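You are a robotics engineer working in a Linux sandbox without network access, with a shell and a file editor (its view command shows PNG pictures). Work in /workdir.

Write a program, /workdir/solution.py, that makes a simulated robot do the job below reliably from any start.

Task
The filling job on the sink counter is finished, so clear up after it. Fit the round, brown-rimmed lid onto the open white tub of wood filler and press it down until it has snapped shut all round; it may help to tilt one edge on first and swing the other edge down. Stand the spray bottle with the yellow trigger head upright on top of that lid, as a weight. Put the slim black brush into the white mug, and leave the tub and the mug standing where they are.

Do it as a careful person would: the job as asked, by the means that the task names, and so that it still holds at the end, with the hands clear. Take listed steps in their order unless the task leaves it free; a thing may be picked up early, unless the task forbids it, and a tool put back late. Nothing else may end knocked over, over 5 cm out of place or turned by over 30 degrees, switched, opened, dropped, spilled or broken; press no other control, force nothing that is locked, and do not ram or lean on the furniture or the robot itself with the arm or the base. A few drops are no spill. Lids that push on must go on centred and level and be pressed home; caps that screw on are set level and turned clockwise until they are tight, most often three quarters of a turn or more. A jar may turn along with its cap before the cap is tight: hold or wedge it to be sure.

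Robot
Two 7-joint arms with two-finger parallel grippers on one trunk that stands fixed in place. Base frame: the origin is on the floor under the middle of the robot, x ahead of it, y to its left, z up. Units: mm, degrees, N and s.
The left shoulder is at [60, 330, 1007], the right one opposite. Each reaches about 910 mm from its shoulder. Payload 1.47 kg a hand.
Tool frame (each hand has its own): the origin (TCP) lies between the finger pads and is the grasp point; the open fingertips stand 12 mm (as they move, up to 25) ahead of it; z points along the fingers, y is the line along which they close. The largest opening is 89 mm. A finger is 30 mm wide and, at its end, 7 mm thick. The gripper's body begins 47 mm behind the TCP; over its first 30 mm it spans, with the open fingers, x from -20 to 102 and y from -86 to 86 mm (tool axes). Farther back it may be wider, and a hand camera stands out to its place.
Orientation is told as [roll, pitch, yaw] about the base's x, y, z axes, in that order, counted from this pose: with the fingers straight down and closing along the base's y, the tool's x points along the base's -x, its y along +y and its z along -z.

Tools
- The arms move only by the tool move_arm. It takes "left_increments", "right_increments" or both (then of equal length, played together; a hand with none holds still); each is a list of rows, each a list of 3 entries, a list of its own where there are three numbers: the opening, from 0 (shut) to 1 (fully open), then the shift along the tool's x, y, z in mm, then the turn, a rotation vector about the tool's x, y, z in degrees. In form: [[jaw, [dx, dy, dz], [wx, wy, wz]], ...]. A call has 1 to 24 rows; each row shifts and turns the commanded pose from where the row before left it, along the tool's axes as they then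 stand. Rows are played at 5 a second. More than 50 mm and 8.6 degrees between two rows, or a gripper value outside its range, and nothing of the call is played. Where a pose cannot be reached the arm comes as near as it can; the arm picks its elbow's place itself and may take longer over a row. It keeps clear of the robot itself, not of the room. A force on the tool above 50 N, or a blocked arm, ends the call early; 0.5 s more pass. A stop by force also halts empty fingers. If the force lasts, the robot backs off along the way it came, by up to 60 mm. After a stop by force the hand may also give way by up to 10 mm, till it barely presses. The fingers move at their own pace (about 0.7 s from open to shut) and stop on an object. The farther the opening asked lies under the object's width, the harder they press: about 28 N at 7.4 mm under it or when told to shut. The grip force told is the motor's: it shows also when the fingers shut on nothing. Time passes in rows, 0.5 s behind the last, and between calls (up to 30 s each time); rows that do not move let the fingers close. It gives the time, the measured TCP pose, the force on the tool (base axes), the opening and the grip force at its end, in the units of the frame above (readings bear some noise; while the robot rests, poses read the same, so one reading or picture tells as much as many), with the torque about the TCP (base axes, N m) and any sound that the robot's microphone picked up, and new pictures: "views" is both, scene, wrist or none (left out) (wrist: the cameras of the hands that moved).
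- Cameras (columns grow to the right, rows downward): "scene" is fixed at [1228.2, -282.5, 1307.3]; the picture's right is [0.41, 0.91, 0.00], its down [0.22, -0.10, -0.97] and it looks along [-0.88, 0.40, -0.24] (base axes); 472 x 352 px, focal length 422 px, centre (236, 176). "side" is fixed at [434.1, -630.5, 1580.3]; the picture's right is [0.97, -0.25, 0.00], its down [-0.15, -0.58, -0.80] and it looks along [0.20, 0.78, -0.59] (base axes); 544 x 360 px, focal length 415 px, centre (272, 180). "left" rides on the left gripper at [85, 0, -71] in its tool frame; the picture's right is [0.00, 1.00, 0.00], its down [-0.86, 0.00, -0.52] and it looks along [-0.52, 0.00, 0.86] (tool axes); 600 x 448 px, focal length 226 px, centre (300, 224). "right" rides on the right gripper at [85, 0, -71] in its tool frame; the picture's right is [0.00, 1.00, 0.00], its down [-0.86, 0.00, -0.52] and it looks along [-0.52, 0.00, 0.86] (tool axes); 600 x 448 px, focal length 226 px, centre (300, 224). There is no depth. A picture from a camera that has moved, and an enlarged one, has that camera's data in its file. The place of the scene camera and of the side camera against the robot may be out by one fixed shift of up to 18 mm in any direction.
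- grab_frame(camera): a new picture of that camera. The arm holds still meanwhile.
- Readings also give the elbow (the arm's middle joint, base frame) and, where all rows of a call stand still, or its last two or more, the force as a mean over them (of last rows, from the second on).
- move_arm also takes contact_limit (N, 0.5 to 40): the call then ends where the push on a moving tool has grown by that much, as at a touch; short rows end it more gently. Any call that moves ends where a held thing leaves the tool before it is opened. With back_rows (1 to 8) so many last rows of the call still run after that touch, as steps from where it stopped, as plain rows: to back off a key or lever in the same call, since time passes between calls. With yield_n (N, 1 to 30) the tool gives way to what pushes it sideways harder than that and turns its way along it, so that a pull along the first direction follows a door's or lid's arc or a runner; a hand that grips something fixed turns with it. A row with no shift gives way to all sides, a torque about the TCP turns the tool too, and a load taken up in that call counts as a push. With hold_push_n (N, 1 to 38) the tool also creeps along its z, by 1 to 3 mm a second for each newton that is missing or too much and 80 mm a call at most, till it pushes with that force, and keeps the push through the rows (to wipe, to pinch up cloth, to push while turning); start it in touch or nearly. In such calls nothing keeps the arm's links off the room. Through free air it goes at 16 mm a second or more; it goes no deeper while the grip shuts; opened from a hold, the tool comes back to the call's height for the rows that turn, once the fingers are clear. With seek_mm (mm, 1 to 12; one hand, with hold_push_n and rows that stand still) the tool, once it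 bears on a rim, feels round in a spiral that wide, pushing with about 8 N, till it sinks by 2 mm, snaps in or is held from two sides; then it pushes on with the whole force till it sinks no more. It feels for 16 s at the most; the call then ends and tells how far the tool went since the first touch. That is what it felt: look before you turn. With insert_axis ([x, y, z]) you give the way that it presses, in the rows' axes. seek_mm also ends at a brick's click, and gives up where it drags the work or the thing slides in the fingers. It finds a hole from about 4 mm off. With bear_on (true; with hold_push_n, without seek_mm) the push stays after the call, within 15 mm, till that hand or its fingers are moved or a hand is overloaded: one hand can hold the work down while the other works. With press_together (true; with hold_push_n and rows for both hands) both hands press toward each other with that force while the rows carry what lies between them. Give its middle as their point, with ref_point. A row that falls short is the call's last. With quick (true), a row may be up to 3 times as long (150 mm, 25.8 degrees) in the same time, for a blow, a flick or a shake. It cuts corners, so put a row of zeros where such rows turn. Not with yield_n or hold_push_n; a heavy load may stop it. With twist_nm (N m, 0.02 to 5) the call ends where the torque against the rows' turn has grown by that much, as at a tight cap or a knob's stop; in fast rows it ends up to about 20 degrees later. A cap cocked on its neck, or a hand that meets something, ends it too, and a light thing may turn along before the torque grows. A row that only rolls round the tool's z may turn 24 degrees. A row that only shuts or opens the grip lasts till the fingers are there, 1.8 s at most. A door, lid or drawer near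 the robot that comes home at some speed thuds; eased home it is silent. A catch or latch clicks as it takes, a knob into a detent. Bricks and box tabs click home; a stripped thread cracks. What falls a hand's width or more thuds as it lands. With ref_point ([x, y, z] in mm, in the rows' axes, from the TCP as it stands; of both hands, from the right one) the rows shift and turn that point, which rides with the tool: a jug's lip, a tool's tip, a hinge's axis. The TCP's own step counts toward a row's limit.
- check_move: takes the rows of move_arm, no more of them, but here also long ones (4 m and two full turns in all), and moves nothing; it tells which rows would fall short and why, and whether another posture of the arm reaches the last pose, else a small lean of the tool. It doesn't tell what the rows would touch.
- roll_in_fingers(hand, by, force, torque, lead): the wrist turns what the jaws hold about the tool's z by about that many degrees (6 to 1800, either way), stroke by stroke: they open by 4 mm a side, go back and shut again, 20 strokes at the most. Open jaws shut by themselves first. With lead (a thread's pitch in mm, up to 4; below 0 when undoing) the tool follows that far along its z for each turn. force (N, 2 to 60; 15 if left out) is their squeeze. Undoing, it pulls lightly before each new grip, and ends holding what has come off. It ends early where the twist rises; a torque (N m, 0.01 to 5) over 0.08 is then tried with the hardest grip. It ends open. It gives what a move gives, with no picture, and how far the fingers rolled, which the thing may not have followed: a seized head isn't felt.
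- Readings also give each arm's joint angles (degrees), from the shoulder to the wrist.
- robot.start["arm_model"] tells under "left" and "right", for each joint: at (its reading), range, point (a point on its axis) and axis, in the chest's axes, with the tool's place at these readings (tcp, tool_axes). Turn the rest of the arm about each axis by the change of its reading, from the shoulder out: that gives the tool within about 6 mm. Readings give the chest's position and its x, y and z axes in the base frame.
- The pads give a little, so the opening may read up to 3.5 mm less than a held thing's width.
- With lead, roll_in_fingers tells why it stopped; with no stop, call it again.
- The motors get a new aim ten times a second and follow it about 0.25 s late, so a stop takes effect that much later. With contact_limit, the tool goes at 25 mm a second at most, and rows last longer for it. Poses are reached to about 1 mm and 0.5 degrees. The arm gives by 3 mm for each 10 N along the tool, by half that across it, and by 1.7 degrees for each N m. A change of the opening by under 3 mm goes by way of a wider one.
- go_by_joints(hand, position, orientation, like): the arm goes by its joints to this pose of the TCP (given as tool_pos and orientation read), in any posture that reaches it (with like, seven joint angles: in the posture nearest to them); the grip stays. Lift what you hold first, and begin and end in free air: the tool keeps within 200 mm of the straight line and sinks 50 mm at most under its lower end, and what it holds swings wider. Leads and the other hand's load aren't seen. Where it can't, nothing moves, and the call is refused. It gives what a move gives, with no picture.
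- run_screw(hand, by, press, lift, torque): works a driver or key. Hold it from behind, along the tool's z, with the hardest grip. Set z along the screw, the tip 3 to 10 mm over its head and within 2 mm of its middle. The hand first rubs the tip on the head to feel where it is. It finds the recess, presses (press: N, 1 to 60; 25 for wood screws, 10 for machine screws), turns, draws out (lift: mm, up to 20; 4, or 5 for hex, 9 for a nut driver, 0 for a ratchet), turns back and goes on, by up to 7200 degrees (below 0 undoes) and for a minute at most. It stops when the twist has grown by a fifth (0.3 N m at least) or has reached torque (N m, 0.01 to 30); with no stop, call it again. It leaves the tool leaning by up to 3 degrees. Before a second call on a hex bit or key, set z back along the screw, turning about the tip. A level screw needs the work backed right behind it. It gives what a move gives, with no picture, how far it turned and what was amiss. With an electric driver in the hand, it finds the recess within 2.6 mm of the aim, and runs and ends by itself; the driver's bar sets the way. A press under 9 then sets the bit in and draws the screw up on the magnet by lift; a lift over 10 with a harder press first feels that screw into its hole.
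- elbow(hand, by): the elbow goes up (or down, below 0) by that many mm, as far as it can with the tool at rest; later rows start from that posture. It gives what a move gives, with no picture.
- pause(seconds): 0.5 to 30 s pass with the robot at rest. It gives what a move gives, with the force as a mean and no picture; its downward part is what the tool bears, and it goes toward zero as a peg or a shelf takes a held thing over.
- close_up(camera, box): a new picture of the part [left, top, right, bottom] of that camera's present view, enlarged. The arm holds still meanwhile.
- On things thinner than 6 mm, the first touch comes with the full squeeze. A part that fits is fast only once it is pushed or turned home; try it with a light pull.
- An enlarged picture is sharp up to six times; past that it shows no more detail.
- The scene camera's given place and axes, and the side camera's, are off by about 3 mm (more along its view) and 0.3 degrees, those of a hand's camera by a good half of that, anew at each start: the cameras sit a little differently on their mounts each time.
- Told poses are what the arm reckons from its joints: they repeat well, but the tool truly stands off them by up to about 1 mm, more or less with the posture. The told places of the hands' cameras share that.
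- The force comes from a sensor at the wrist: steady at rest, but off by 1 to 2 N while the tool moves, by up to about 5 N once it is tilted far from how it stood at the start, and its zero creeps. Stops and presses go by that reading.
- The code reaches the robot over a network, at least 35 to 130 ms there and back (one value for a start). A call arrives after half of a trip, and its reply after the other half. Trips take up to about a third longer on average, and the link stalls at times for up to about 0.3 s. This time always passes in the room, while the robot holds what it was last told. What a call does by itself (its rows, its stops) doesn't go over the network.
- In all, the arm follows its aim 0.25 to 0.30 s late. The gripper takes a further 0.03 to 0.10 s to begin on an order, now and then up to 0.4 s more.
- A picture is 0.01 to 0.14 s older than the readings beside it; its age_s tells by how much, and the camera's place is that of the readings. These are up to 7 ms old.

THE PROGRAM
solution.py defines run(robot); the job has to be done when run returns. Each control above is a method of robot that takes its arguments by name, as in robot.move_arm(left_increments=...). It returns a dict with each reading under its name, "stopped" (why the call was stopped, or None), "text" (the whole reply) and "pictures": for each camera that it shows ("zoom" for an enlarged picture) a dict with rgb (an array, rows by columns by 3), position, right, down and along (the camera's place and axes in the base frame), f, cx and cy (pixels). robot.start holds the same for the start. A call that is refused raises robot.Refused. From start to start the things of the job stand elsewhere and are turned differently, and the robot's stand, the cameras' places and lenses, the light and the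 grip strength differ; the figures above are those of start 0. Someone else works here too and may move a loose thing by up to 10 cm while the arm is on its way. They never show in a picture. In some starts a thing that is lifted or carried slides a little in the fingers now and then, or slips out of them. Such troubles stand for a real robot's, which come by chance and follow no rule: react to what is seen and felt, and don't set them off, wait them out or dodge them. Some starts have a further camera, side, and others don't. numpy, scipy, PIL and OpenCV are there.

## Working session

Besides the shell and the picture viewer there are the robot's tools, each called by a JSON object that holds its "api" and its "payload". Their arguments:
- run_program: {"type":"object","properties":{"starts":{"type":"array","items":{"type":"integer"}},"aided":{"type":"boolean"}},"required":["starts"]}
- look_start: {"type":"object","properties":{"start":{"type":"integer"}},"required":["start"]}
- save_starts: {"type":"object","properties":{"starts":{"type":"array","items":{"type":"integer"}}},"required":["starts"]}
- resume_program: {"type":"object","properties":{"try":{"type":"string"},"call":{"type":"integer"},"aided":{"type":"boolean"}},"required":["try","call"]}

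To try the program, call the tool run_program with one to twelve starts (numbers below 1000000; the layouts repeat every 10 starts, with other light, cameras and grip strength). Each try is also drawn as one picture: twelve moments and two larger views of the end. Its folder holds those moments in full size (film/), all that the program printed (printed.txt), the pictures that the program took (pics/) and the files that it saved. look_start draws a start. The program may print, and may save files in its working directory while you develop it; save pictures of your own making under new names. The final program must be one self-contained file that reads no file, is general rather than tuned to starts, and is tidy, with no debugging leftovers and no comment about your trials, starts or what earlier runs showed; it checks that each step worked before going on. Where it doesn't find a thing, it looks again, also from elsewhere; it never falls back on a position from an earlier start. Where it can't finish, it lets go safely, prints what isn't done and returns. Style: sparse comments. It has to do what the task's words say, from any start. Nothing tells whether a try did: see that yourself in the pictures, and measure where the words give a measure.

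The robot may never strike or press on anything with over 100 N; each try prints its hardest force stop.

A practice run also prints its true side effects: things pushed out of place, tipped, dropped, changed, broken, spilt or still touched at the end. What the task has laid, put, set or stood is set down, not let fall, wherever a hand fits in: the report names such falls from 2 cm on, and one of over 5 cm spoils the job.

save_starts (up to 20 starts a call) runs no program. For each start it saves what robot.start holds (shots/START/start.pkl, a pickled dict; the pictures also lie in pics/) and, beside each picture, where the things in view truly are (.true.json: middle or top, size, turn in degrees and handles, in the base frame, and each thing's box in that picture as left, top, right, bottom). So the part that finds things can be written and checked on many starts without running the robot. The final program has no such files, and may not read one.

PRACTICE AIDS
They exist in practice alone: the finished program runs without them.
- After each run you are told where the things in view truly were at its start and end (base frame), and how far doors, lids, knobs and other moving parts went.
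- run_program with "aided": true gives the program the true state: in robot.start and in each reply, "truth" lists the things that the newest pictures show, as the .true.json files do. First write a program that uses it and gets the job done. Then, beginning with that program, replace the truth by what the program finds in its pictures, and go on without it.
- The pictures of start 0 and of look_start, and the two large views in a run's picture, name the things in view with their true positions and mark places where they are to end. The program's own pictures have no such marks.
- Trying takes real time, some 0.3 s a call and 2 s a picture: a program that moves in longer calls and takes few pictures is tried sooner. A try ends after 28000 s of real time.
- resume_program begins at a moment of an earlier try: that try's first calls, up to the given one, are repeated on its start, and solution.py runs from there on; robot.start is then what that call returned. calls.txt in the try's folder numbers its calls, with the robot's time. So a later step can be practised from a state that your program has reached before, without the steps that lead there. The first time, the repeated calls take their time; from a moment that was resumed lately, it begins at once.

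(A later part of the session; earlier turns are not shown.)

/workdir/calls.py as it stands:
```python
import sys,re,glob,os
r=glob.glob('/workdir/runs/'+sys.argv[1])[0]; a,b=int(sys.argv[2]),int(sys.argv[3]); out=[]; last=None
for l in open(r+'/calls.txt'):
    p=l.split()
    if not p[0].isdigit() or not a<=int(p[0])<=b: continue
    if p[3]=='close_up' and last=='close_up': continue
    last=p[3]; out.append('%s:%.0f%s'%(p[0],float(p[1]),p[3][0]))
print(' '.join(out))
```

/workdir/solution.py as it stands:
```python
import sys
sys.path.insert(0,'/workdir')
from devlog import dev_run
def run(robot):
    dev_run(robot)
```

```bash
cd /workdir; sed -n '/held_lid/,$p' runs/073_start134/log.txt | awk '{$1=$1};1' | cut -c1-190 | head -90; grep -c "heard.*snap" runs/07[23]*/log.txt | tr '\n' ' '; grep -h "pressed" runs/07[23]*/log.txt | cut -c1-80
```

```text
158s #118 L18 held_lid True [ -1.6 -1.7 63.2 8.9 418.4 -568.2] sc38/77,86/100 ri46/60,66/66 le0/0,80/90 si83/83,85/100 rel err [-0.1 -0.1 -0.4] true rel [ 0. 0. 199.] tilt 9
160s #123 L19 held_lid True [ -1.3 -1.8 63. 8.6 418.5 -568.6] sc37/77,86/100 ri48/64,88/96 le0/0,48/54 si81/81,67/100 rel err [0. 0.8 0.1] true rel [ 0. -1. 135.] tilt 9
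170s #131 L20 held_lid True [ -1.4 -2.1 63.1 4. 418.7 -568.7] sc48/77,69/100 ri52/60,67/81 le0/0,38/44 si70/81,51/88 rel err [ 0.2 -0.2 -0.4] true rel [ 0. -3. 106.] tilt 8
188s #144 L21 lid 16 [ 420.5 -569.8 1027.4] moved 2 merit 0.90 ri27/87 le78/100 si62/74 err [ 0.5 -0.8 -1.9] 0.2s
heard 150 snap
>> 206s #156 rim [95.6 95.3 95.3 95.5]
>> 236s #177 pressed [94.9 95. 94.6 94.5 94.9] snap
238s #182 L22 lid 16 [ 419.8 -568.4 1027.4] moved 1 merit 1.24 sc0/6 ri53/87 le84/100 si65/74 err [-0.2 0.6 -1.9] 0.1s
>> 257s #194 rim [95.5 95.3 95.2 95.5]
>> 286s #215 pressed [94.9 95. 94.7 94.4 94.9] snap
288s #220 L23 lid 16 [ 419.8 -568. 1027.4] moved 0 merit 1.24 sc0/14 ri52/87 le87/100 si65/74 err [-0.2 0. -1.9] 0.1s
>> 307s #232 rim [95.5 95.3 95. 95.4]
>> 337s #253 pressed [94.9 95.1 94.5 94.4 94.8] snap
338s #258 L24 lid 16 [ 421.3 -569.9 1027.4] moved 2 merit 0.97 sc2/33 ri36/87 le79/100 si64/74 err [ 1.3 -1.9 -1.9] 0.2s
>> 357s #270 rim [95.6 95.2 95.1 95.6]
>> 387s #291 pressed [94.6 95. 94.8 94.5 94.9] snap
388s #296 L25 lid 16 [ 420.5 -568.4 1027.4] moved 2 merit 1.20 sc5/48 ri54/88 le84/100 si64/74 err [-0.5 -0.4 -1.9] 0.1s
>> 407s #308 rim [95.6 95.1 95.1 95.5]
>> 437s #329 pressed [94.8 95.2 94.6 94.7 94.7] snap
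438s #334 L26 lid 16 [ 421.9 -569.9 1027.4] moved 2 merit 0.98 sc9/61 ri33/87 le83/100 si64/72 err [ 0.9 -1.9 -1.9] 0.2s
>> 457s #346 rim [95.7 95.1 95. 95.6]
>> 487s #367 pressed [94.7 94.8 94.4 94.5 95.1] snap
>> 487s #367 the lid has not snapped shut
491s #373 L27 tub 16 [ 422.6 -570. 944.9] moved 1 merit 0.61 sc40/52 ri22/35 le42/56 si14/48 err [ 1.6 -1. -0.1] 0.2s
491s #377 L28 mug 16 [ 560.7 -509.3 944.9] moved 2 merit 2.11 sc76/80 ri83/100 le97/100 si67/100 err [ 0.7 -0.3 -0.1] 0.1s
491s #381 L29 bottle 16 [ 614.4 -319.4 944.9] moved 2 merit 0.99 sc1/9 ri19/19 le66/100 si79/100 err [-0.6 0.6 -0.1] 0.2s
491s #385 L30 lid 16 [ 421. -567.3 1027.4] moved 3 merit 1.89 sc58/81 ri83/100 le85/100 si70/81 err [-0. 0.7 -1.9] 0.1s
496s #390 L31 lid 16 [ 420.7 -567.8 1027.4] moved 1 merit 1.25 ri50/87 le86/100 si64/74 err [-0.3 0.2 -1.9] 0.1s
>> 515s #402 rim [95.6 95.1 95.2 95.5]
>> 545s #423 pressed [94.8 95. 94.6 94.6 95. ] snap
546s #428 L32 lid 16 [ 420.9 -568. 1027.4] moved 0 merit 1.15 sc0/9 ri50/87 le80/100 si63/74 err [-0.1 0. -1.9] 0.1s
>> 565s #440 rim [95.5 95.2 95.3 95.5]
>> 595s #461 pressed [94.8 95.3 94.6 94.7 95. ] snap
597s #466 L33 lid 16 [ 422.4 -569.8 1027.4] moved 2 merit 0.93 sc0/22 ri34/87 le76/100 si63/74 err [ 1.4 -1.8 -1.9] 0.3s
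>> 616s #478 rim [95.5 95.2 95. 95.3]
>> 645s #499 pressed [94.7 94.9 94.4 94.4 94.9] snap
650s #506 L34 lid 16 [ 421.6 -567.6 1027.4] moved 2 merit 1.54 sc14/49 ri79/100 le87/100 si71/80 err [-0.4 0.4 -1.9] 0.2s
650s #510 L35 bottle 16 [ 614.9 -319. 944.9] moved 1 merit 1.68 sc67/92 ri39/52 le73/100 si91/100 err [-0.1 1. -0.1] 0.2s
650s #513 L36 mug 16 None None 0.0s
650s #517 L37 mug 130 [ 591.2 -417.2 944.9] moved 97 merit 1.30 sc0/0 ri86/100 le80/84 si48/100 err [ 0.2 0.8 -0.1] 0.3s
650s #520 L38 mug 16 [ 591.1 -417.1 944.9] moved 0 merit 1.26 ri85/100 le80/85 si45/100 err [ 0.1 0.9 -0.1] 0.1s
671s #535 L39 bottle 16 [ 613.1 -321.2 944.9] moved 3 merit 1.68 sc60/79 ri76/100 le67/100 si77/100 err [-1.9 -1.2 -0.1] 0.4s
674s #541 L40 bottle 16 [ 613.8 -321.2 944.9] moved 1 merit 1.81 sc47/66 ri79/100 le72/100 si90/100 err [-1.2 -1.2 -0.1] 0.2s
676s #546 L41 bottle 16 [ 613.8 -321. 944.9] moved 1 merit 1.72 sc45/60 ri72/100 le70/98 si90/100 err [-1.2 -1. -0.1] 0.4s
679s #551 L42 bottle 16 [ 614.6 -320.9 944.9] moved 1 merit 1.47 sc35/45 ri49/77 le70/96 si85/94 err [-0.4 -0.9 -0.1] 0.4s
>> 688s #556 swing [-5.4 -5.6 0. ] True 48.5
>> 690s #558 swing [-11.7 -6.7 0. ] True 48.5
>> 693s #560 swing [-0.4 -1.8 0. ] True 48.5
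>> 696s #562 swing [-7.5 -4.8 0. ] True 48.5
>> 698s #564 swing [-0.8 -3.4 0. ] True 48.5
>> 701s #566 swing [-2.7 -3.1 0. ] True 48.5
701s #568 L43 lid 16 [ 419.2 -566.7 1027.4] moved 3 merit 1.00 le88/100 si66/81 err [-2.8 1.3 -1.9] 0.1s
>> 710s #572 lowered 18.99982553263817 [ 0.9 -0.9 2.3] 48.5
711s #576 L44 lid 16 [ 418.6 -565.6 1027.4] moved 4 merit 0.63 ri0/0 le69/100 si48/81 err [-3.4 2.4 -1.9] 0.3s
>> 711s #576 down [-0.4 -0.7 11. ]
726s #589 L45 lid 16 [ 421.8 -567. 1027.4] moved 1 merit 0.81 sc16/40 ri38/61 le56/66 si33/44 err [-0.2 1. -1.9] 0.3s
726s #593 L46 bottle 16 [ 421.6 -568.4 1036.9] moved 1 merit 0.99 sc21/77 ri70/92 le54/100 si63/100 err [-0.4 0.6 -2.1] 0.2s
726s #596 L47 mug 16 [ 591.8 -417.9 944.9] moved 1 merit 1.49 ri90/100 le97/100 si51/100 err [ 0.8 0.1 -0.1] 0.2s
handle -80 -90.0
726s #602 L49 brush 16 [ 431.9 -375.6 949.6] moved 2 merit 1.46 ri86/100 le86/100 si63/100 err [-0.1 3.1 -0.4] yaw 0 0.7s
737s #609 L50 brush 16 [ 430.9 -376.4 949.6] moved 1 merit 2.12 sc88/100 ri84/86 le84/100 si71/100 err [-1.1 2.4 -0.4] yaw 0 0.4s
739s #614 L51 brush 16 [ 430.9 -376.7 949.6] moved 0 merit 1.95 sc87/100 ri71/81 le86/93 si55/77 err [-1.1 2. -0.4] yaw 0 0.5s
744s #621 L52 brush 16 [ 430.7 -376.4 949.6] moved 0 merit 1.71 sc68/81 ri67/77 le81/100 si51/70 err [-1.3 2.4 -0.4] yaw 0 0.5s
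>> 744s #621 brush (1, 136, 0, 0, 1) right [-0. -0.5 0.8]
754s #629 L53 held_brush 2.82 -3 [ 1.4 4.4 -0.8]
754s #632 L54 mug 16 [ 588.6 -418.7 944.9] moved 3 merit 1.50 sc92/100 le97/100 si50/100 err [-2.4 -0.7 -0.1] 0.1s
>> 762s #635 in mug True [ 1.9 -2.3 -0.2] 8.7
762s #639 L55 mug 16 [ 590.5 -418.2 944.9] moved 2 merit 1.21 sc86/100 ri47/74 le58/62 si19/70 err [-0.5 -0.2 -0.1] 0.2s
774s #650 L56 mug 16 [ 591.4 -418.2 944.9] moved 3 merit 1.30 ri84/100 le90/100 si45/100 err [ 0.4 0.8 -0.1] 0.1s
774s #653 L57 brush_in_mug True 1.00 0.56
774s #657 L58 lid 16 [ 421.9 -568.4 1027.4] moved 1 merit 0.74 sc11/53 ri39/61 le55/64 si32/45 err [-0.1 -0.4 -1.9] 0.2s
774s #661 L59 bottle 16 [ 421.7 -568.9 1036.9] moved 0 merit 1.24 sc40/90 ri77/100 le55/100 si67/100 err [-0.3 0.1 -2.1] 0.3s
>> 774s #661 Done: shutting the tub.
>> 774s #661 Done: standing the bottle on the lid.
>> 774s #661 Done: putting the brush into the mug.
runs/072_start120/log.txt:1 runs/072_start121/log.txt:1 runs/072_start122/log.txt:1 runs/072_start123/log.txt:1 runs/072_start124/log.txt:1 runs/072_start125/log.txt:1 runs/072_start126/log.txt:1 runs/072_start127/log.txt:1 runs/072_start128/log.txt:1 runs/072_start129/log.txt:1 runs/073_start124/log.txt:1 runs/073_start130/log.txt:1 runs/073_start131/log.txt:1 runs/073_start132/log.txt:1 runs/073_start133/log.txt:1 runs/073_start134/log.txt:1 runs/073_start135/log.txt:1 runs/073_start136/log.txt:1 runs/073_start137/log.txt:1 runs/073_start138/log.txt:1 runs/073_start139/log.txt:1 runs/073_start54/log.txt:1 >> 236s #161 pressed [90.6 90.7 90.6 90.6 90.8] snap
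>> 222s #179 pressed [90.7 90.5 90.5 90.6 90.5] snap
>> 223s #182 pressed [91.1 91.3 91.3 91.  91.1] snap
>> 262s #213 pressed [92.1 92.4 92.1 91.8 92.3] snap
>> 263s #174 pressed [92.2 92.  91.9 92.1 92. ] snap
>> 217s #175 pressed [91.4 91.4 91.3 91.4 91.2] snap
>> 206s #156 pressed [91.1 91.1 91.  91.2 91. ] snap
>> 244s #200 pressed [91.  90.9 90.8 90.9 91. ] snap
>> 209s #173 pressed [91.  91.  91.  91.1 91.1] snap
>> 249s #190 pressed [90.6 90.7 90.6 90.5 90.5] snap
>> 259s #158 pressed [92.1 91.9 92.2 92.2 92. ] snap
>> 227s #184 pressed [90.4 90.5 90.7 90.6 90.8] snap
>> 264s #217 pressed [90.4 90.7 90.7 90.5 90.7] snap
>> 237s #186 pressed [91.9 91.7 91.8 91.9 91.9] snap
>> 258s #208 pressed [91.4 91.2 91.2 91.2 91.1] snap
>> 236s #177 pressed [94.9 95.  94.6 94.5 94.9] snap
>> 286s #215 pressed [94.9 95.  94.7 94.4 94.9] snap
>> 337s #253 pressed [94.9 95.1 94.5 94.4 94.8] snap
>> 387s #291 pressed [94.6 95.  94.8 94.5 94.9] snap
>> 437s #329 pressed [94.8 95.2 94.6 94.7 94.7] snap
>> 487s #367 pressed [94.7 94.8 94.4 94.5 95.1] snap
>> 545s #423 pressed [94.8 95.  94.6 94.6 95. ] snap
>> 595s #461 pressed [94.8 95.3 94.6 94.7 95. ] snap
>> 645s #499 pressed [94.7 94.9 94.4 94.4 94.9] snap
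>> 242s #163 pressed [91.4 91.4 91.2 91.4 91.2] snap
>> 228s #186 pressed [91.2 91.2 91.3 91.2 91.2] snap
>> 248s #184 pressed [90.7 90.6 90.5 90.5 90.7] snap
>> 215s #159 pressed [91.3 91.1 91.2 91.3 91.3] snap
>> 264s #220 pressed [90.5 90.4 90.4 90.4 90.5] snap
>> 246s #153 pressed [92.4 92.4 92.2 92.2 92.1] snap
```

```bash
cd /workdir; ls; ls runs 2>/dev/null | tail -20; wc -l src/*.py; cat final.sh build.sh
```

```text
__pycache__
arg.json
build.sh
calls.py
deveyes.py
devlib.py
devlog.py
devres.py
devres2.py
devworld.py
dset.py
ed.py
fallback_040.py
final.sh
final_054.py
lib.py
log.txt
mont.py
noside.txt
o1.txt
o2.txt
pics
roommap.py
runs
shots
showlook.py
sl.py
sl2.py
sol_dev.py
solution.py
src
src_bak1
src_bak2
src_bak3
src_bak4
src_bak5
src_bak6
src_bak7
start0
stress.py
summ.py
t_abs.py
t_askew.py
t_body.py
t_body2.py
t_bot.py
t_brush.py
t_cal.py
t_cnt.py
t_cnt2.py
t_cnt3.py
t_cnt4.py
t_counter.py
t_dbg.py
t_det.py
t_false.py
t_false2.py
t_false3.py
t_glance.py
t_handle.py
t_held.py
t_held2.py
t_held3.py
t_hops.py
t_hops2.py
t_hops3.py
t_hops4.py
t_hops5.py
t_inmug.py
t_inmug2.py
t_inmug3.py
t_inmug4.py
t_inmug5.py
t_inmug6.py
t_inmug7.py
t_inmug8.py
t_mem.py
t_mug.py
t_over.py
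t_peer.py
t_pick.py
t_pinch.py
t_plan.py
t_plan2.py
t_plan3.py
t_push.py
t_sum.py
t_surv.py
t_sweep.py
t_swing.py
t_swing2.py
t_top.py
t_ways.py
t_x.py
tools_truth.py
vis.py
072_start122
072_start123
072_start124
072_start125
072_start126
072_start127
072_start128
072_start129
073_start124
073_start130
073_start131
073_start132
073_start133
073_start134
073_start135
073_start136
073_start137
073_start138
073_start139
073_start54
   197 src/a_geom.py
    99 src/b_room.py
   310 src/c_vision.py
    85 src/c_zcounter.py
   312 src/d_motion.py
   226 src/e_ways.py
   282 src/f_eyes.py
   525 src/g_job.py
    17 src/h_run.py
  2053 total
#!/bin/bash
cd /workdir; ./build.sh; grep -v '#dbg' lib.py > solution.py
python - <<'P'
import ast,re,collections
s=open('/workdir/solution.py').read(); t=ast.parse(s)
words=collections.Counter(re.findall(r'[A-Za-z_]\w*',s))
for n in ast.walk(t):
    if isinstance(n,(ast.FunctionDef,ast.ClassDef)) and words[n.name]<2 and n.name!='run': print('unused',n.name)
    if isinstance(n,ast.Name) and isinstance(n.ctx,ast.Store) and words[n.id]<2: print('unused',n.id)
    if isinstance(n,ast.Attribute) and isinstance(n.ctx,ast.Store) and words[n.attr]<2: print('unused attr',n.attr)
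    if isinstance(n,ast.FunctionDef):
        st={m.id for m in ast.walk(n) if isinstance(m,ast.Name) and isinstance(m.ctx,ast.Store)}|{a.arg for a in n.args.args}
        ld={m.id for m in ast.walk(n) if isinstance(m,ast.Name) and isinstance(m.ctx,ast.Load)}
        for v in st-ld-{'_','self'}: print('unused local',n.name,v)
print(len(s.splitlines()),'lines; longest',max(map(len,s.splitlines())),'; >125:',sum(len(l)>125 for l in s.splitlines()))
P
#!/bin/bash
cd /workdir; cat src/[a-y]_*.py > lib.py
```

```bash
cd /workdir; cat src/g_job.py
```

```text
# ---------------------------------------------------------------- the job

class Job:
    def __init__(self, robot):
        self.room, self.mishaps = Room(), (Failed, robot.Refused)
        self.things = self.room.things
        self.arms = [Arm(robot, self.room, hand) for hand in HANDS]
        self.arms[0].other, self.arms[1].other = self.arms[::-1]
        self.eyes = Eyes(robot, self.room, self.arms)
        self.waiting = {}
        self.top_felt = False

    def busy(self, arms):
        return [arm for arm in arms if length(arm.pos - self.waiting.get(arm.hand, np.zeros(3))) > 5]

    def glance(self, arm, bearing):
        for way in best_ways(glance_ways(arm, bearing), 15, from_here=True)[:1]:
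            arm.play([way.stops[1].pose], 30, 8)

    def survey(self):
        """Look about until the counter and the things on it are found."""
        for i, bearings in enumerate(((-55, 35), (10, -25), (-90, 70), (-25, 5))):
            for arm, bearing in zip(self.arms, bearings):
                self.glance(arm, bearing)
            self.eyes.gather(HANDS)
            if i > 0 and self.eyes.survey():
                break
        else:
            raise Failed("the lid, the tub, the mug and the bottle are not all to be seen")
        self.withdraw()
        self.eyes.gather(HANDS)
        self.eyes.place_counter()
        self.eyes.look_over()
        self.eyes.find("brush")

    def withdraw(self):
        """Send the free arms to where they are out of the way and watch the counter."""
        middle = at(np.mean(list(self.things.values()), 0), self.room.counter.top + 40)
        for arm in self.busy(arm for arm in self.arms if not arm.load):
            begin(watch_ways(arm, middle), "a place to wait", 25)
            self.waiting[arm.hand] = arm.pos

    def start(self, ways, what, need=6.0):
        """Begin the best way; an arm that is at work goes on if it does nearly as well."""
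        own = [way for way in ways if [way.arm] == self.busy(self.arms)]
        if own:
            try:
                return begin(own, what, need, least=45)
            except Failed:
                pass
        self.withdraw()
        return begin(ways, what, need)

    def locate(self, name):
        """Where the thing is now; looks from other places if it is not seen from here."""
        if not self.eyes.find(name):
            self.withdraw()
            if not self.eyes.find(name, everywhere=True) and not self.look_round(lambda: self.eyes.find(name, everywhere=True)):
                raise Lost(f"the {name} is nowhere to be seen")
        return self.things[name]

    def look_round(self, found):
        """Look at the counter from further places until found() says so."""
        counter, seen = self.room.counter, False
        for v, arm in itertools.product((300, 480, 120), [arm for arm in self.arms if not arm.load]):
            try:
                begin(watch_ways(arm, counter.corner + counter.axes @ [-80, v, 0], (360, 440, 520)), "a place to look from", 25)
            except Failed:
                continue
            seen = found()
            self.withdraw()
            if seen:
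                break
        return seen

    def drift(self, name):
        """How far the thing stands from where it was last seen."""
        before = self.things[name]
        return self.locate(name) - before

    def has_moved(self, name, tolerance=8.0):
        """Whether the thing is seen elsewhere; a hand that hides it does not count as that."""
        before = self.things[name]
        if self.eyes.find(name) and length((self.things[name] - before)[:2]) > tolerance:
            return True
        self.things[name] = before
        return False

    # The lid

    def pinch_spot(self):
        """A place at the front edge that the lid can slide to and be pinched at."""
        counter, lid = self.room.counter, self.things["lid"]
        best = (-np.inf, None)
        for along in (0, 40, -40, 80, -80, 120, 160, -120, 200, 250):
            spot = lid + counter.edge * along + counter.inward * (LID_INSET - counter.inset(lid))
            path = np.linspace(lid, spot, 12) + UP * 5
            gaps = np.min([self.room.thing_distance(name, path) for name in self.things if name != "lid"]
                          + [counter.SINK_U - counter.local(path)[:, 0]], 0) - LID_R
            if not LID_R < (spot - counter.corner) @ counter.edge < counter.EDGE_LENGTH - LID_R:
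                continue
            self.things["lid"] = spot
            ways = best_ways(lid_ways(self.arms, self.room, spot), 3)
            self.things["lid"] = lid
            if ways:
                worth = ways[0].worth - 0.05 * abs(along) + 2 * min(0, gaps.min() - min(gaps[0], 8))
                best = max(best, (worth, spot), key=lambda pair: pair[0])
            if best[0] > 45:
                break
        if best[1] is None:
            raise Failed("there is no place at the counter's edge where the lid can be pinched")
        return best[1]

    def touch(self, way, spot, above=8.0, below=6.0):
        """Feel with the fingertips for the surface at the spot; gives its height."""
        arm = way.arm
        arm.move((spot + way.offset + UP * above, arm.aim[1]), step=15)
        if not arm.feel(-UP * (above + below)):
            arm.shift(UP * 45)
            raise Failed("the fingertips met nothing")
        return arm.pos[2] - way.offset[2]

    def slide_lid(self):
        """Slide the lid until its rim overhangs the counter's edge."""
        counter = self.room.counter
        spot, way = self.pinch_spot(), None
        for _ in range(10):
            lid = self.things["lid"]
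            if abs(counter.inset(lid) - LID_INSET) < 3 and abs((spot - lid) @ counter.edge) < 20:
                return
            finger = UP * (1.5 if self.room.upturned else LID_H) + counter.inward * 12
            if not way:
                way = self.start(fingertip_ways(self.arms, [lid + finger, spot + finger], ["lid", "counter"]), "the lid")
                if length(self.drift("lid")) > 15:
                    raise Failed("the lid was moved")
            height = self.touch(way, self.things["lid"] + finger, *(() if self.top_felt else (18, 14)))
            if self.has_moved("lid"):
                way.arm.shift(UP * 50)
                raise Failed("the lid was moved")
            if not self.top_felt:
                self.room.set_top(height - finger[2] + 0.3)
                self.eyes.place_counter()
                self.top_felt, counter = True, self.room.counter
                spot = at(spot + counter.inward * (LID_INSET - counter.inset(spot)), counter.top)
            way.arm.shift(-UP * 5.5)
            way.arm.shift(at(spot - self.things["lid"], 0), step=6)
            way.arm.shift(UP * 50)
            self.things["lid"] = spot
            if length(self.drift("lid")) > 40:
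                way = None
        raise Failed("the lid would not slide to the counter's edge")

    def lay_lid_back(self, arm, pos, rot):
        """Stand the held lid's far edge where it lay and let the near edge down on the lower finger."""
        lid, ahead, high = arm.load, rot[:, 2], self.room.counter.top + TUB_H + CARRY
        lean, arc = np.clip(lid.droop, 0, 68), []
        for share in np.linspace(1, 0, 7):
            rim = pos + rot @ PINCH + ahead * LID_R - turn(np.cross(UP, ahead), lean * share) @ ahead * 2 * LID_R
            tipped = turn(np.cross(UP, ahead), (lean - lid.droop) * share) @ rot
            arc.append((rim - tipped @ (lid.middle * share + PINCH * (1 - share) - [0, 0, LID_R]), tipped))
        arm.move((at(arm.aim[0], high), arm.aim[1]), (at(arc[0][0], high), rot), (arc[0][0] + UP * 25, arc[0][1]), step=15, degrees=4)
        arm.feel(-UP * 32, 3.0, 3.0)
        arm.release(24)
        arm.move(*arc[1:], step=4)
        arm.shift(-ahead * 50, step=8)

    def take_lid(self):
        """Pinch the overhanging rim and bring the lid high over the tub."""
        way = self.start(lid_ways(self.arms, self.room, self.things["lid"]), "the lid's rim", 3)
        arm, (before, pinch, lift, *carry, _, _) = way.arm, way.stops
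        if self.has_moved("lid", 6):
            raise Failed("the lid was moved")
        if not arm.play([pinch.pose], 6, 5, contact_limit=6) or self.has_moved("lid", 6):
            arm.move(before.pose, step=10)
            raise Failed("the lid did not come between the fingers")
        lift.load.middle, lift.load.droop = PINCH, 0.0
        arm.take(lift.load, 6, 13, lambda: self.lay_lid_back(arm, *way.back))
        arm.move(lift.pose, step=8)
        arm.move(*[stop.pose for stop in carry], step=20)
        return arm

    def hook_lid(self, arm):
        """Hook the held lid's far edge on the tub, swing the near edge down and let go."""
        lid, (start, rot) = arm.load, arm.aim

        def hooked(tilt, over, high):
            return hooked_pose(self.things["tub"], rot, lid.middle, lid.droop, tilt, over, high)

        for _ in range(8):
            over_tub = self.eyes.held_lid(arm)
            if lid.droop > STEEPEST:
                raise Failed("the lid has swung down in the fingers")
            hover, tilt = hooked(0, 0, max(HOVER, 16 + 2 * LID_R * math.sin(math.radians(lid.droop)))), max(20, lid.droop)
            if over_tub and length(hover[0] - arm.aim[0]) > 8:
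                arm.move(hover, step=15)
                continue
            if over_tub:
                droop = lid.droop
                arm.move(hooked(tilt, 12, 20), step=10, degrees=4)
                arm.move(hooked(tilt, 12, -3), hooked(20, 12, -3), hooked(20, 7, -1), step=3)
                arm.move(hooked(20, -2, 0.5), step=1.5)
                arm.move(hooked(HOOKED, -1, 0.5), step=2, degrees=1.5)
                if self.eyes.held_lid(arm) and length((hooked(HOOKED, -1, 0.5)[0] - arm.aim[0])[:2]) < 8:
                    if lid.droop < droop - 1.5:
                        arm.move(hooked(HOOKED, 5, 0.5), hooked(HOOKED, -1.5, 0.5), step=1.5, degrees=1.5)
                    break
                arm.shift(UP * 35, step=10)
            arm.move((at(arm.aim[0], start[2]), rot), step=15, degrees=5)
            self.locate("tub")
            arm.move(hooked(0, 0, CARRY), step=20)
        else:
            raise Failed("the lid could not be lined up with the tub")
        arm.shift(UP * 2)
        arm.release(17)
        self.things["lid"] = self.things["tub"] + UP * (SEATED_H - LID_H)
        arm.shift(-arm.aim[1][:, 2] * 35, step=3)
        arm.shift(-rot[:, 2] * 25 + UP * 30)

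    def nudge_lid(self, low):
        """Push in the side of the lid that hangs over the tub's rim."""
        far = max(2, (self.things["lid"] - self.things["tub"]) @ low) + 4
        way = self.start(nudge_ways(self.arms, self.things["lid"], low, far), "the lid's low side")
        if not self.has_moved("lid"):
            way.arm.move(way.stops[1].pose, step=10)
            way.arm.play([way.stops[2].pose], 2, 5, contact_limit=8)
            way.arm.move(way.stops[1].pose, way.stops[0].pose, step=10)
        self.locate("lid")

    def press(self, way, spot):
        """Press on the spot with about 27 N; gives its height under that force."""
        arm = way.arm
        arm.move((spot + way.offset + UP * 3, arm.aim[1]), step=15)
        rest = arm.force[2]
        for depth in (14, 6, 3, 3):
            if not arm.play([(arm.aim[0] - UP * depth, arm.aim[1])], 2.5, 5) or arm.force[2] - rest > 24:
                break
        height = arm.pos[2] - way.offset[2]
        arm.move((spot + way.offset + UP * 8, arm.aim[1]), step=8)
        return height

    def press_lid(self):
        """Centre the lid on the tub and press it until it has snapped shut all round."""
        top = self.room.counter.top
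        for attempt in range(6):
            middle = self.things["lid"] + UP * LID_H
            way = self.start(fingertip_ways(self.arms, [middle, *ring(middle, 44, 4)], ["lid", "tub"]), "the lid on the tub")
            arm, drift = way.arm, self.drift("lid")
            if self.things["lid"][2] < top + TUB_H / 2:
                raise Failed("the lid has come off the tub")
            if length(drift) > 15:
                continue
            if self.room.low_side is not None and length((self.things["lid"] - self.things["tub"])[:2]) > 4 and attempt < 4:
                self.nudge_lid(self.room.low_side)
                continue
            middle = at(middle + drift, top + SEATED_H)
            heights = []
            for spot in ring(middle, 44, 4):
                above = 16 if len(heights) < 2 else max(heights) + 4 - middle[2] + np.ptp(heights)
                heights.append(self.touch(way, spot, above, 9))
                arm.shift(UP * 18)
            print("rim", np.array(heights) - top)  #dbg
            if np.ptp(heights) > 1.3 and attempt < 4:
                arm.shift(UP * 30)
                self.nudge_lid(unit(np.array([heights[2] - heights[0], heights[3] - heights[1], 1e-6])))
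                continue
            middle[2] = np.mean(heights)
            heights = [self.press(way, spot) - top for spot in (middle, *ring(middle, 44, 4))]
            arm.shift(UP * 35)
            print("pressed", np.array(heights), self.room.sound)  #dbg
            if self.room.sound != "pop" and max(heights) < SHUT_H + (3.0 if self.room.sound else -1.5):
                self.things["lid"] = at(self.things["lid"], top + SHUT_H - LID_H)
                self.things["tub"] = at(self.things["lid"], top)
                return
        raise Failed("the lid has not snapped shut")

    def close_tub(self):
        if self.locate("lid")[2] < self.room.counter.top + TUB_H / 2:
            self.locate("tub")
            self.slide_lid()
            self.hook_lid(self.take_lid())
        self.press_lid()

    # The bottle

    def swing(self, arm):
        """How far to the side the held bottle's weight hangs from where it should, and whether the hand bears it."""
        force, moment = (arm.weigh() - arm.load.tare) @ arm.rot.T
        if force[2] > -3:
            return np.zeros(3), False
        return at(np.cross(force, moment) / (force @ force) - arm.rot[:, 2] * NECK_AHEAD, 0), True

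    def bear(self, arm, pose):
        """Carry the bottle to the pose, and feel on the way whether it still hangs as it was taken."""
        for part in between(arm.aim, pose, 90, 40):
            arm.move(part, step=20, degrees=4)
            swing, borne = self.swing(arm)
            print("swing", swing, borne, arm.opening)  #dbg
            if not borne or length(swing) > 25 or arm.opening < arm.held_width - 5:
                raise Failed("the bottle has slid in the fingers")

    def lower_bottle(self, arm, lowest):
        """Lower the hand, to this height at most, until it no longer bears the bottle; tells whether it came to that."""
        for _ in range(6):
            arm.feel(UP * (lowest - arm.aim[0][2]), 4.0, 3.0)
            arm.shift(-UP * 1.5)
            print("lowered", arm.pos[2] - lowest, ((arm.weigh() - arm.load.tare) @ arm.rot.T)[0], arm.opening)  #dbg
            if not self.swing(arm)[1]:
                return True
            if arm.aim[0][2] < lowest:
                break
        return False

    def leave_bottle(self, arm, level):
        """Let go of the bottle that stands at this level; the fingers first sink from under its head if it has slid."""
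        tare, slid = arm.load.tare, arm.pos[2] - level - NECK_H
        arm.load = None
        for opening in np.linspace(arm.opening, 76, max(1, round(slid / 9)) + 1)[1:]:
            arm.asked = opening
            arm.shift(-UP * (slid / round(slid / 9) if slid > 9 else 0), step=3)
        for _ in range(3):
            push = ((arm.weigh() - tare) @ arm.rot.T)[0, 2]
            if abs(push) < 2.5:
                break
            arm.shift(UP * math.copysign(6, push), step=3)
        arm.shift(-unit(at(arm.aim[1][:, 2], 0)) * 85, step=10)

    def stand_bottle_back(self, arm, foot, grasp, clear, rise):
        """Stand the held bottle plumb near where it was taken, by way of the stops that it came by."""
        (pos, rot), height = clear.pose, arm.aim[0][2]
        swing = rot @ arm.rot.T @ self.swing(arm)[0]
        if length(swing) > 28:
            rot = turn(np.cross(UP, swing), min(25, math.degrees(length(swing) / 170))) @ rot
        places = [at(rise.pose[0], height), pos] if height > pos[2] + 5 else [at(pos, height)]
        arm.move(*[(place, rot) for place in places], step=20, degrees=4)
        self.lower_bottle(arm, grasp.pose[0][2] - 8)
        self.things["bottle"] = foot + at(pos - grasp.pose[0], 0)
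        self.leave_bottle(arm, foot[2])

    def take_bottle(self, goal):
        way = self.start(bottle_ways(self.arms, self.room, goal), "the bottle", 4)
        arm, (before, grasp, lift, clear, rise, *_) = way.arm, way.stops
        drift, foot = self.drift("bottle"), self.things["bottle"]
        if length(drift) > 10:
            raise Failed("the bottle was moved")
        for stop in (before, grasp, lift, clear, rise):
            stop.pose = (stop.pose[0] + drift, stop.pose[1])
        arm.move(before.pose)
        for pose in between(before.pose, grasp.pose, 30, 5):
            if not arm.play([pose], 10, 5, contact_limit=4) or self.has_moved("bottle"):
                arm.move(before.pose, step=10)
                raise Failed("the bottle did not come between the fingers")
        arm.take(lift.load, NECK_WIDTH - 8, NECK_WIDTH + 6, lambda: self.stand_bottle_back(arm, foot, grasp, clear, rise))
        arm.move(lift.pose, step=5)
        self.bear(arm, clear.pose)
        self.bear(arm, rise.pose)
        return way

    def stand_bottle(self):
        self.withdraw()
        goal = self.locate("lid") + UP * LID_H
        if length(self.locate("bottle") - goal) < CENTRED:
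            return
        if self.room.sound == "pop" and self.things["bottle"][2] < goal[2] - 20:
            self.close_tub()
            return self.stand_bottle()
        self.eyes.find("mug")
        way = self.take_bottle(goal)
        arm, above = way.arm, way.stops[-3]
        for _ in range(3):
            drift = at(self.things["lid"] - goal, 0)
            self.bear(arm, (above.pose[0] + drift, above.pose[1]))
            if self.has_moved("lid"):
                continue
            if self.lower_bottle(arm, above.pose[0][2] - BOTTLE_GAP - 8) and not self.has_moved("lid", 12):
                break
            arm.move((above.pose[0] + drift, above.pose[1]), step=10)
        else:
            raise Failed("the bottle did not come to stand on the lid")
        print("down", arm.pos - way.stops[-2].pose[0])  #dbg
        self.things["bottle"] = goal + drift
        self.leave_bottle(arm, goal[2])
        self.withdraw()
        if length(self.locate("lid") + UP * LID_H - self.locate("bottle")) > CENTRED:
            raise Failed("the bottle does not stand on the middle of the lid")

    # The brush

    def brush_way(self, straight=True):
        """The best way to pinch the brush among those that let it go into the mug, or None."""
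        mug, best, worth = self.things["mug"], None, -np.inf
        for pick in best_ways(brush_pick_ways(self.arms, self.room), 5, enough=30)[:40]:
            if worth > pick.worth - 20:
                break
            ways = brush_carry_ways(pick.arm, mug, pick.load, pick.stops) if straight else brush_drop_ways(pick.arm, mug, pick.load)
            for way in best_ways(ways, 5, enough=1)[:1]:
                if way.worth - pick.cost > worth:
                    best, worth = Way(pick.arm, way.stops if straight else pick.stops, grip=pick.grip), way.worth - pick.cost
        return best

    def lay_brush(self, arm, above, down):
        """Lay the held brush on the counter, with the hand going from the stop above to the place down."""
        if length(arm.aim[0] - above.pose[0]) > 1:
            begin([Way(arm, [above])], "a place for the brush", 0)
        arm.feel(down - above.pose[0] - UP * 4, 3.0, 3.0)
        arm.release(BRUSH_GAP)
        arm.shift((above.pose[0] - down) * 2.5, step=10)

    def take_brush(self, way):
        way = begin([way], "the brush", 5)
        arm, axis = way.arm, self.room.brush_axis
        if length(self.drift("brush")) > 10 or axis @ self.room.brush_axis < 0.98:
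            raise Failed("the brush was moved")
        pos, rot = brush_grip(self.room, *way.grip)
        back = way.stops[0].pose[0] - way.stops[1].pose[0]
        load = brush_load(self.room, way.grip[0], (pos, rot))
        above = Stop(pos + back * 0.45, rot, 10, ["counter"], load)
        if arm.play([above.pose], 6, 5, contact_limit=5) and not self.has_moved("brush"):
            if arm.play([(pos + UP * 5, rot)], 5, 5, contact_limit=5) and arm.feel(-UP * 8):
                arm.shift(UP * 1.0)
            if arm.pos[2] < pos[2] + 4 and not self.has_moved("brush"):
                print("brush", way.grip, arm.hand, arm.pos - pos)  #dbg
                arm.take(load, 4, 13, lambda: self.lay_brush(arm, above, pos))
                del self.things["brush"]
                arm.move(above.pose, step=10)
                return arm
        arm.move((pos + back, rot), step=12)
        raise Failed("the brush did not come between the fingers")

    def drag_brush(self):
        """Drag a brush that lies awkwardly out into the open."""
        drags = (best_ways(brush_drag_ways(self.room, touch), 4, enough=1)
                 for touch in best_ways(brush_touch_ways(self.arms, self.room), 4)[:10])
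        way = begin(next(filter(None, drags), []), "the brush", 4)
        arm, drift = way.arm, self.drift("brush")
        if length(drift) > 8:
            raise Failed("the brush was moved")
        self.touch(way, way.stops[1].pose[0] - way.offset + drift, 18, 16)
        print("drag", way.by, arm.pos - way.stops[1].pose[0], arm.rot[:, 2])  #dbg
        arm.shift(-UP * 3)
        arm.play([(arm.aim[0] + way.by, arm.aim[1])], 5, 5, contact_limit=12)
        arm.shift(UP * 45)
        self.withdraw()

    def carry_brush(self, arm):
        """Bring the held brush over the mug; gives the stops over it, in it and away from it."""
        mug, here = self.things["mug"], Stop(*arm.aim, 10, ["counter", "mug", "tub", "wall"], arm.load)
        for way in best_ways(brush_carry_ways(arm, mug, arm.load, [here]), 3, from_here=True)[:1]:
            arm.move(*[stop.pose for stop in way.stops[1:4]], step=20, degrees=6)
            return way.stops[3:]
        arm.shift(UP * 30)
        return begin(brush_drop_ways(arm, mug, arm.load), "the mug").stops

    def stow_brush(self):
        self.withdraw()
        self.locate("mug")
        if "brush" not in self.things and self.eyes.brush_in_mug():
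            return
        if self.room.handle is None:
            self.eyes.find_handle()
        for straight in (True, True, False):
            self.locate("brush")
            way = self.brush_way(straight)
            if way:
                break
            self.drag_brush()
        else:
            raise Failed("there is no way to bring the brush into the mug")
        arm = self.take_brush(way)
        for attempt in range(7):
            above, (pos, rot), (away, _) = (stop.pose for stop in self.carry_brush(arm))
            swing, drift = self.eyes.held_brush(arm), self.drift("mug")
            if swing > 4 or length(drift) > 12:
                continue
            arm.move((above[0] + drift, rot))
            met = arm.feel(pos + drift - UP * 8 - arm.aim[0], 2.0, 4)
            print("in mug", met, arm.pos - pos - drift, arm.opening)  #dbg
            if met and arm.pos[2] < pos[2] + 6 + 2 * attempt and not self.has_moved("mug", 15):
                break
            arm.move((above[0] + drift, rot), step=10)
        else:
            raise Failed("the brush did not go into the mug")
        arm.shift(UP * 2)
        arm.release(22)
        arm.shift(away - pos, step=8)
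        self.withdraw()
        self.locate("mug")
        if not self.eyes.brush_in_mug() and not self.look_round(self.eyes.brush_in_mug):
            raise Failed("the brush is not seen in the mug")

    # Mishaps

    def recover(self):
        """Set down what is held, where it was taken or else where it is, bring the arms back and look about."""
        for attempt in range(4):
            try:
                for arm in self.arms:
                    if arm.load and attempt < 2:
                        arm.load.put_back()
                    elif arm.load:
                        arm.feel(-UP * 300, 4.0, 4.0)
                        arm.release(arm.opening + 25)
                        arm.shift(-arm.aim[1][:, 2] * 60)
                self.withdraw()
                return self.eyes.look_over()
            except self.mishaps as trouble:
                print(trouble)

    def persist(self, step, patience=8):
        """Do the step, beginning anew after each mishap; tells whether it got done."""
        met, self.room.variety = [], 0
        while patience > 0:
            try:
                step()
                return True
            except self.mishaps as trouble:
                print(trouble)
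                self.room.variety = 10 * met.count(str(trouble))
                if self.room.variety:
                    self.waiting.clear()
                met.append(str(trouble))
                patience -= 4 if isinstance(trouble, Lost) else 1
                self.recover()
        return False
```

```bash
cd /workdir; ls runs/073_start134 runs/073_start134/film | head -80; python calls.py 073_start134 125 190 | cut -c1-330
```

```text
runs/073_start134:
calls.txt
film
film.png
log.txt
look_001.pkl
look_002.pkl
look_003.pkl
look_004.pkl
look_005.pkl
look_006.pkl
look_007.pkl
look_008.pkl
look_009.pkl
look_010.pkl
look_011.pkl
look_012.pkl
look_013.pkl
look_014.pkl
look_015.pkl
look_016.pkl
look_017.pkl
look_018.pkl
look_019.pkl
look_020.pkl
look_021.pkl
look_022.pkl
look_023.pkl
look_024.pkl
look_025.pkl
look_026.pkl
look_027.pkl
look_028.pkl
look_029.pkl
look_030.pkl
look_031.pkl
look_032.pkl
look_033.pkl
look_034.pkl
look_035.pkl
look_036.pkl
look_037.pkl
look_038.pkl
look_039.pkl
look_040.pkl
look_041.pkl
look_042.pkl
look_043.pkl
look_044.pkl
look_045.pkl
look_046.pkl
look_047.pkl
look_048.pkl
look_049.pkl
look_050.pkl
look_051.pkl
look_052.pkl
look_053.pkl
look_054.pkl
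look_055.pkl
look_056.pkl
look_057.pkl
look_058.pkl
look_059.pkl
pics
printed.txt
solution.py
start.pkl

runs/073_start134/film:
00_0s.png
01_60s.png
02_117s.png
03_150s.png
04_188s.png
05_233s.png
06_277s.png
07_345s.png
08_428s.png
09_530s.png
125:165m 126:167m 127:170m 128:170c 132:173m 133:174m 134:175m 135:178m 136:179m 137:181m 138:183g 139:184g 140:186g 141:188g 142:188c 145:189m 146:192m 147:193m 148:195m 149:198m 150:198m 151:200m 152:201m 153:202m 154:204m 155:205m 156:206m 157:208m 158:209m 159:210m 160:212m 161:213m 162:215m 163:216m 164:217m 165:219m 166:22
```

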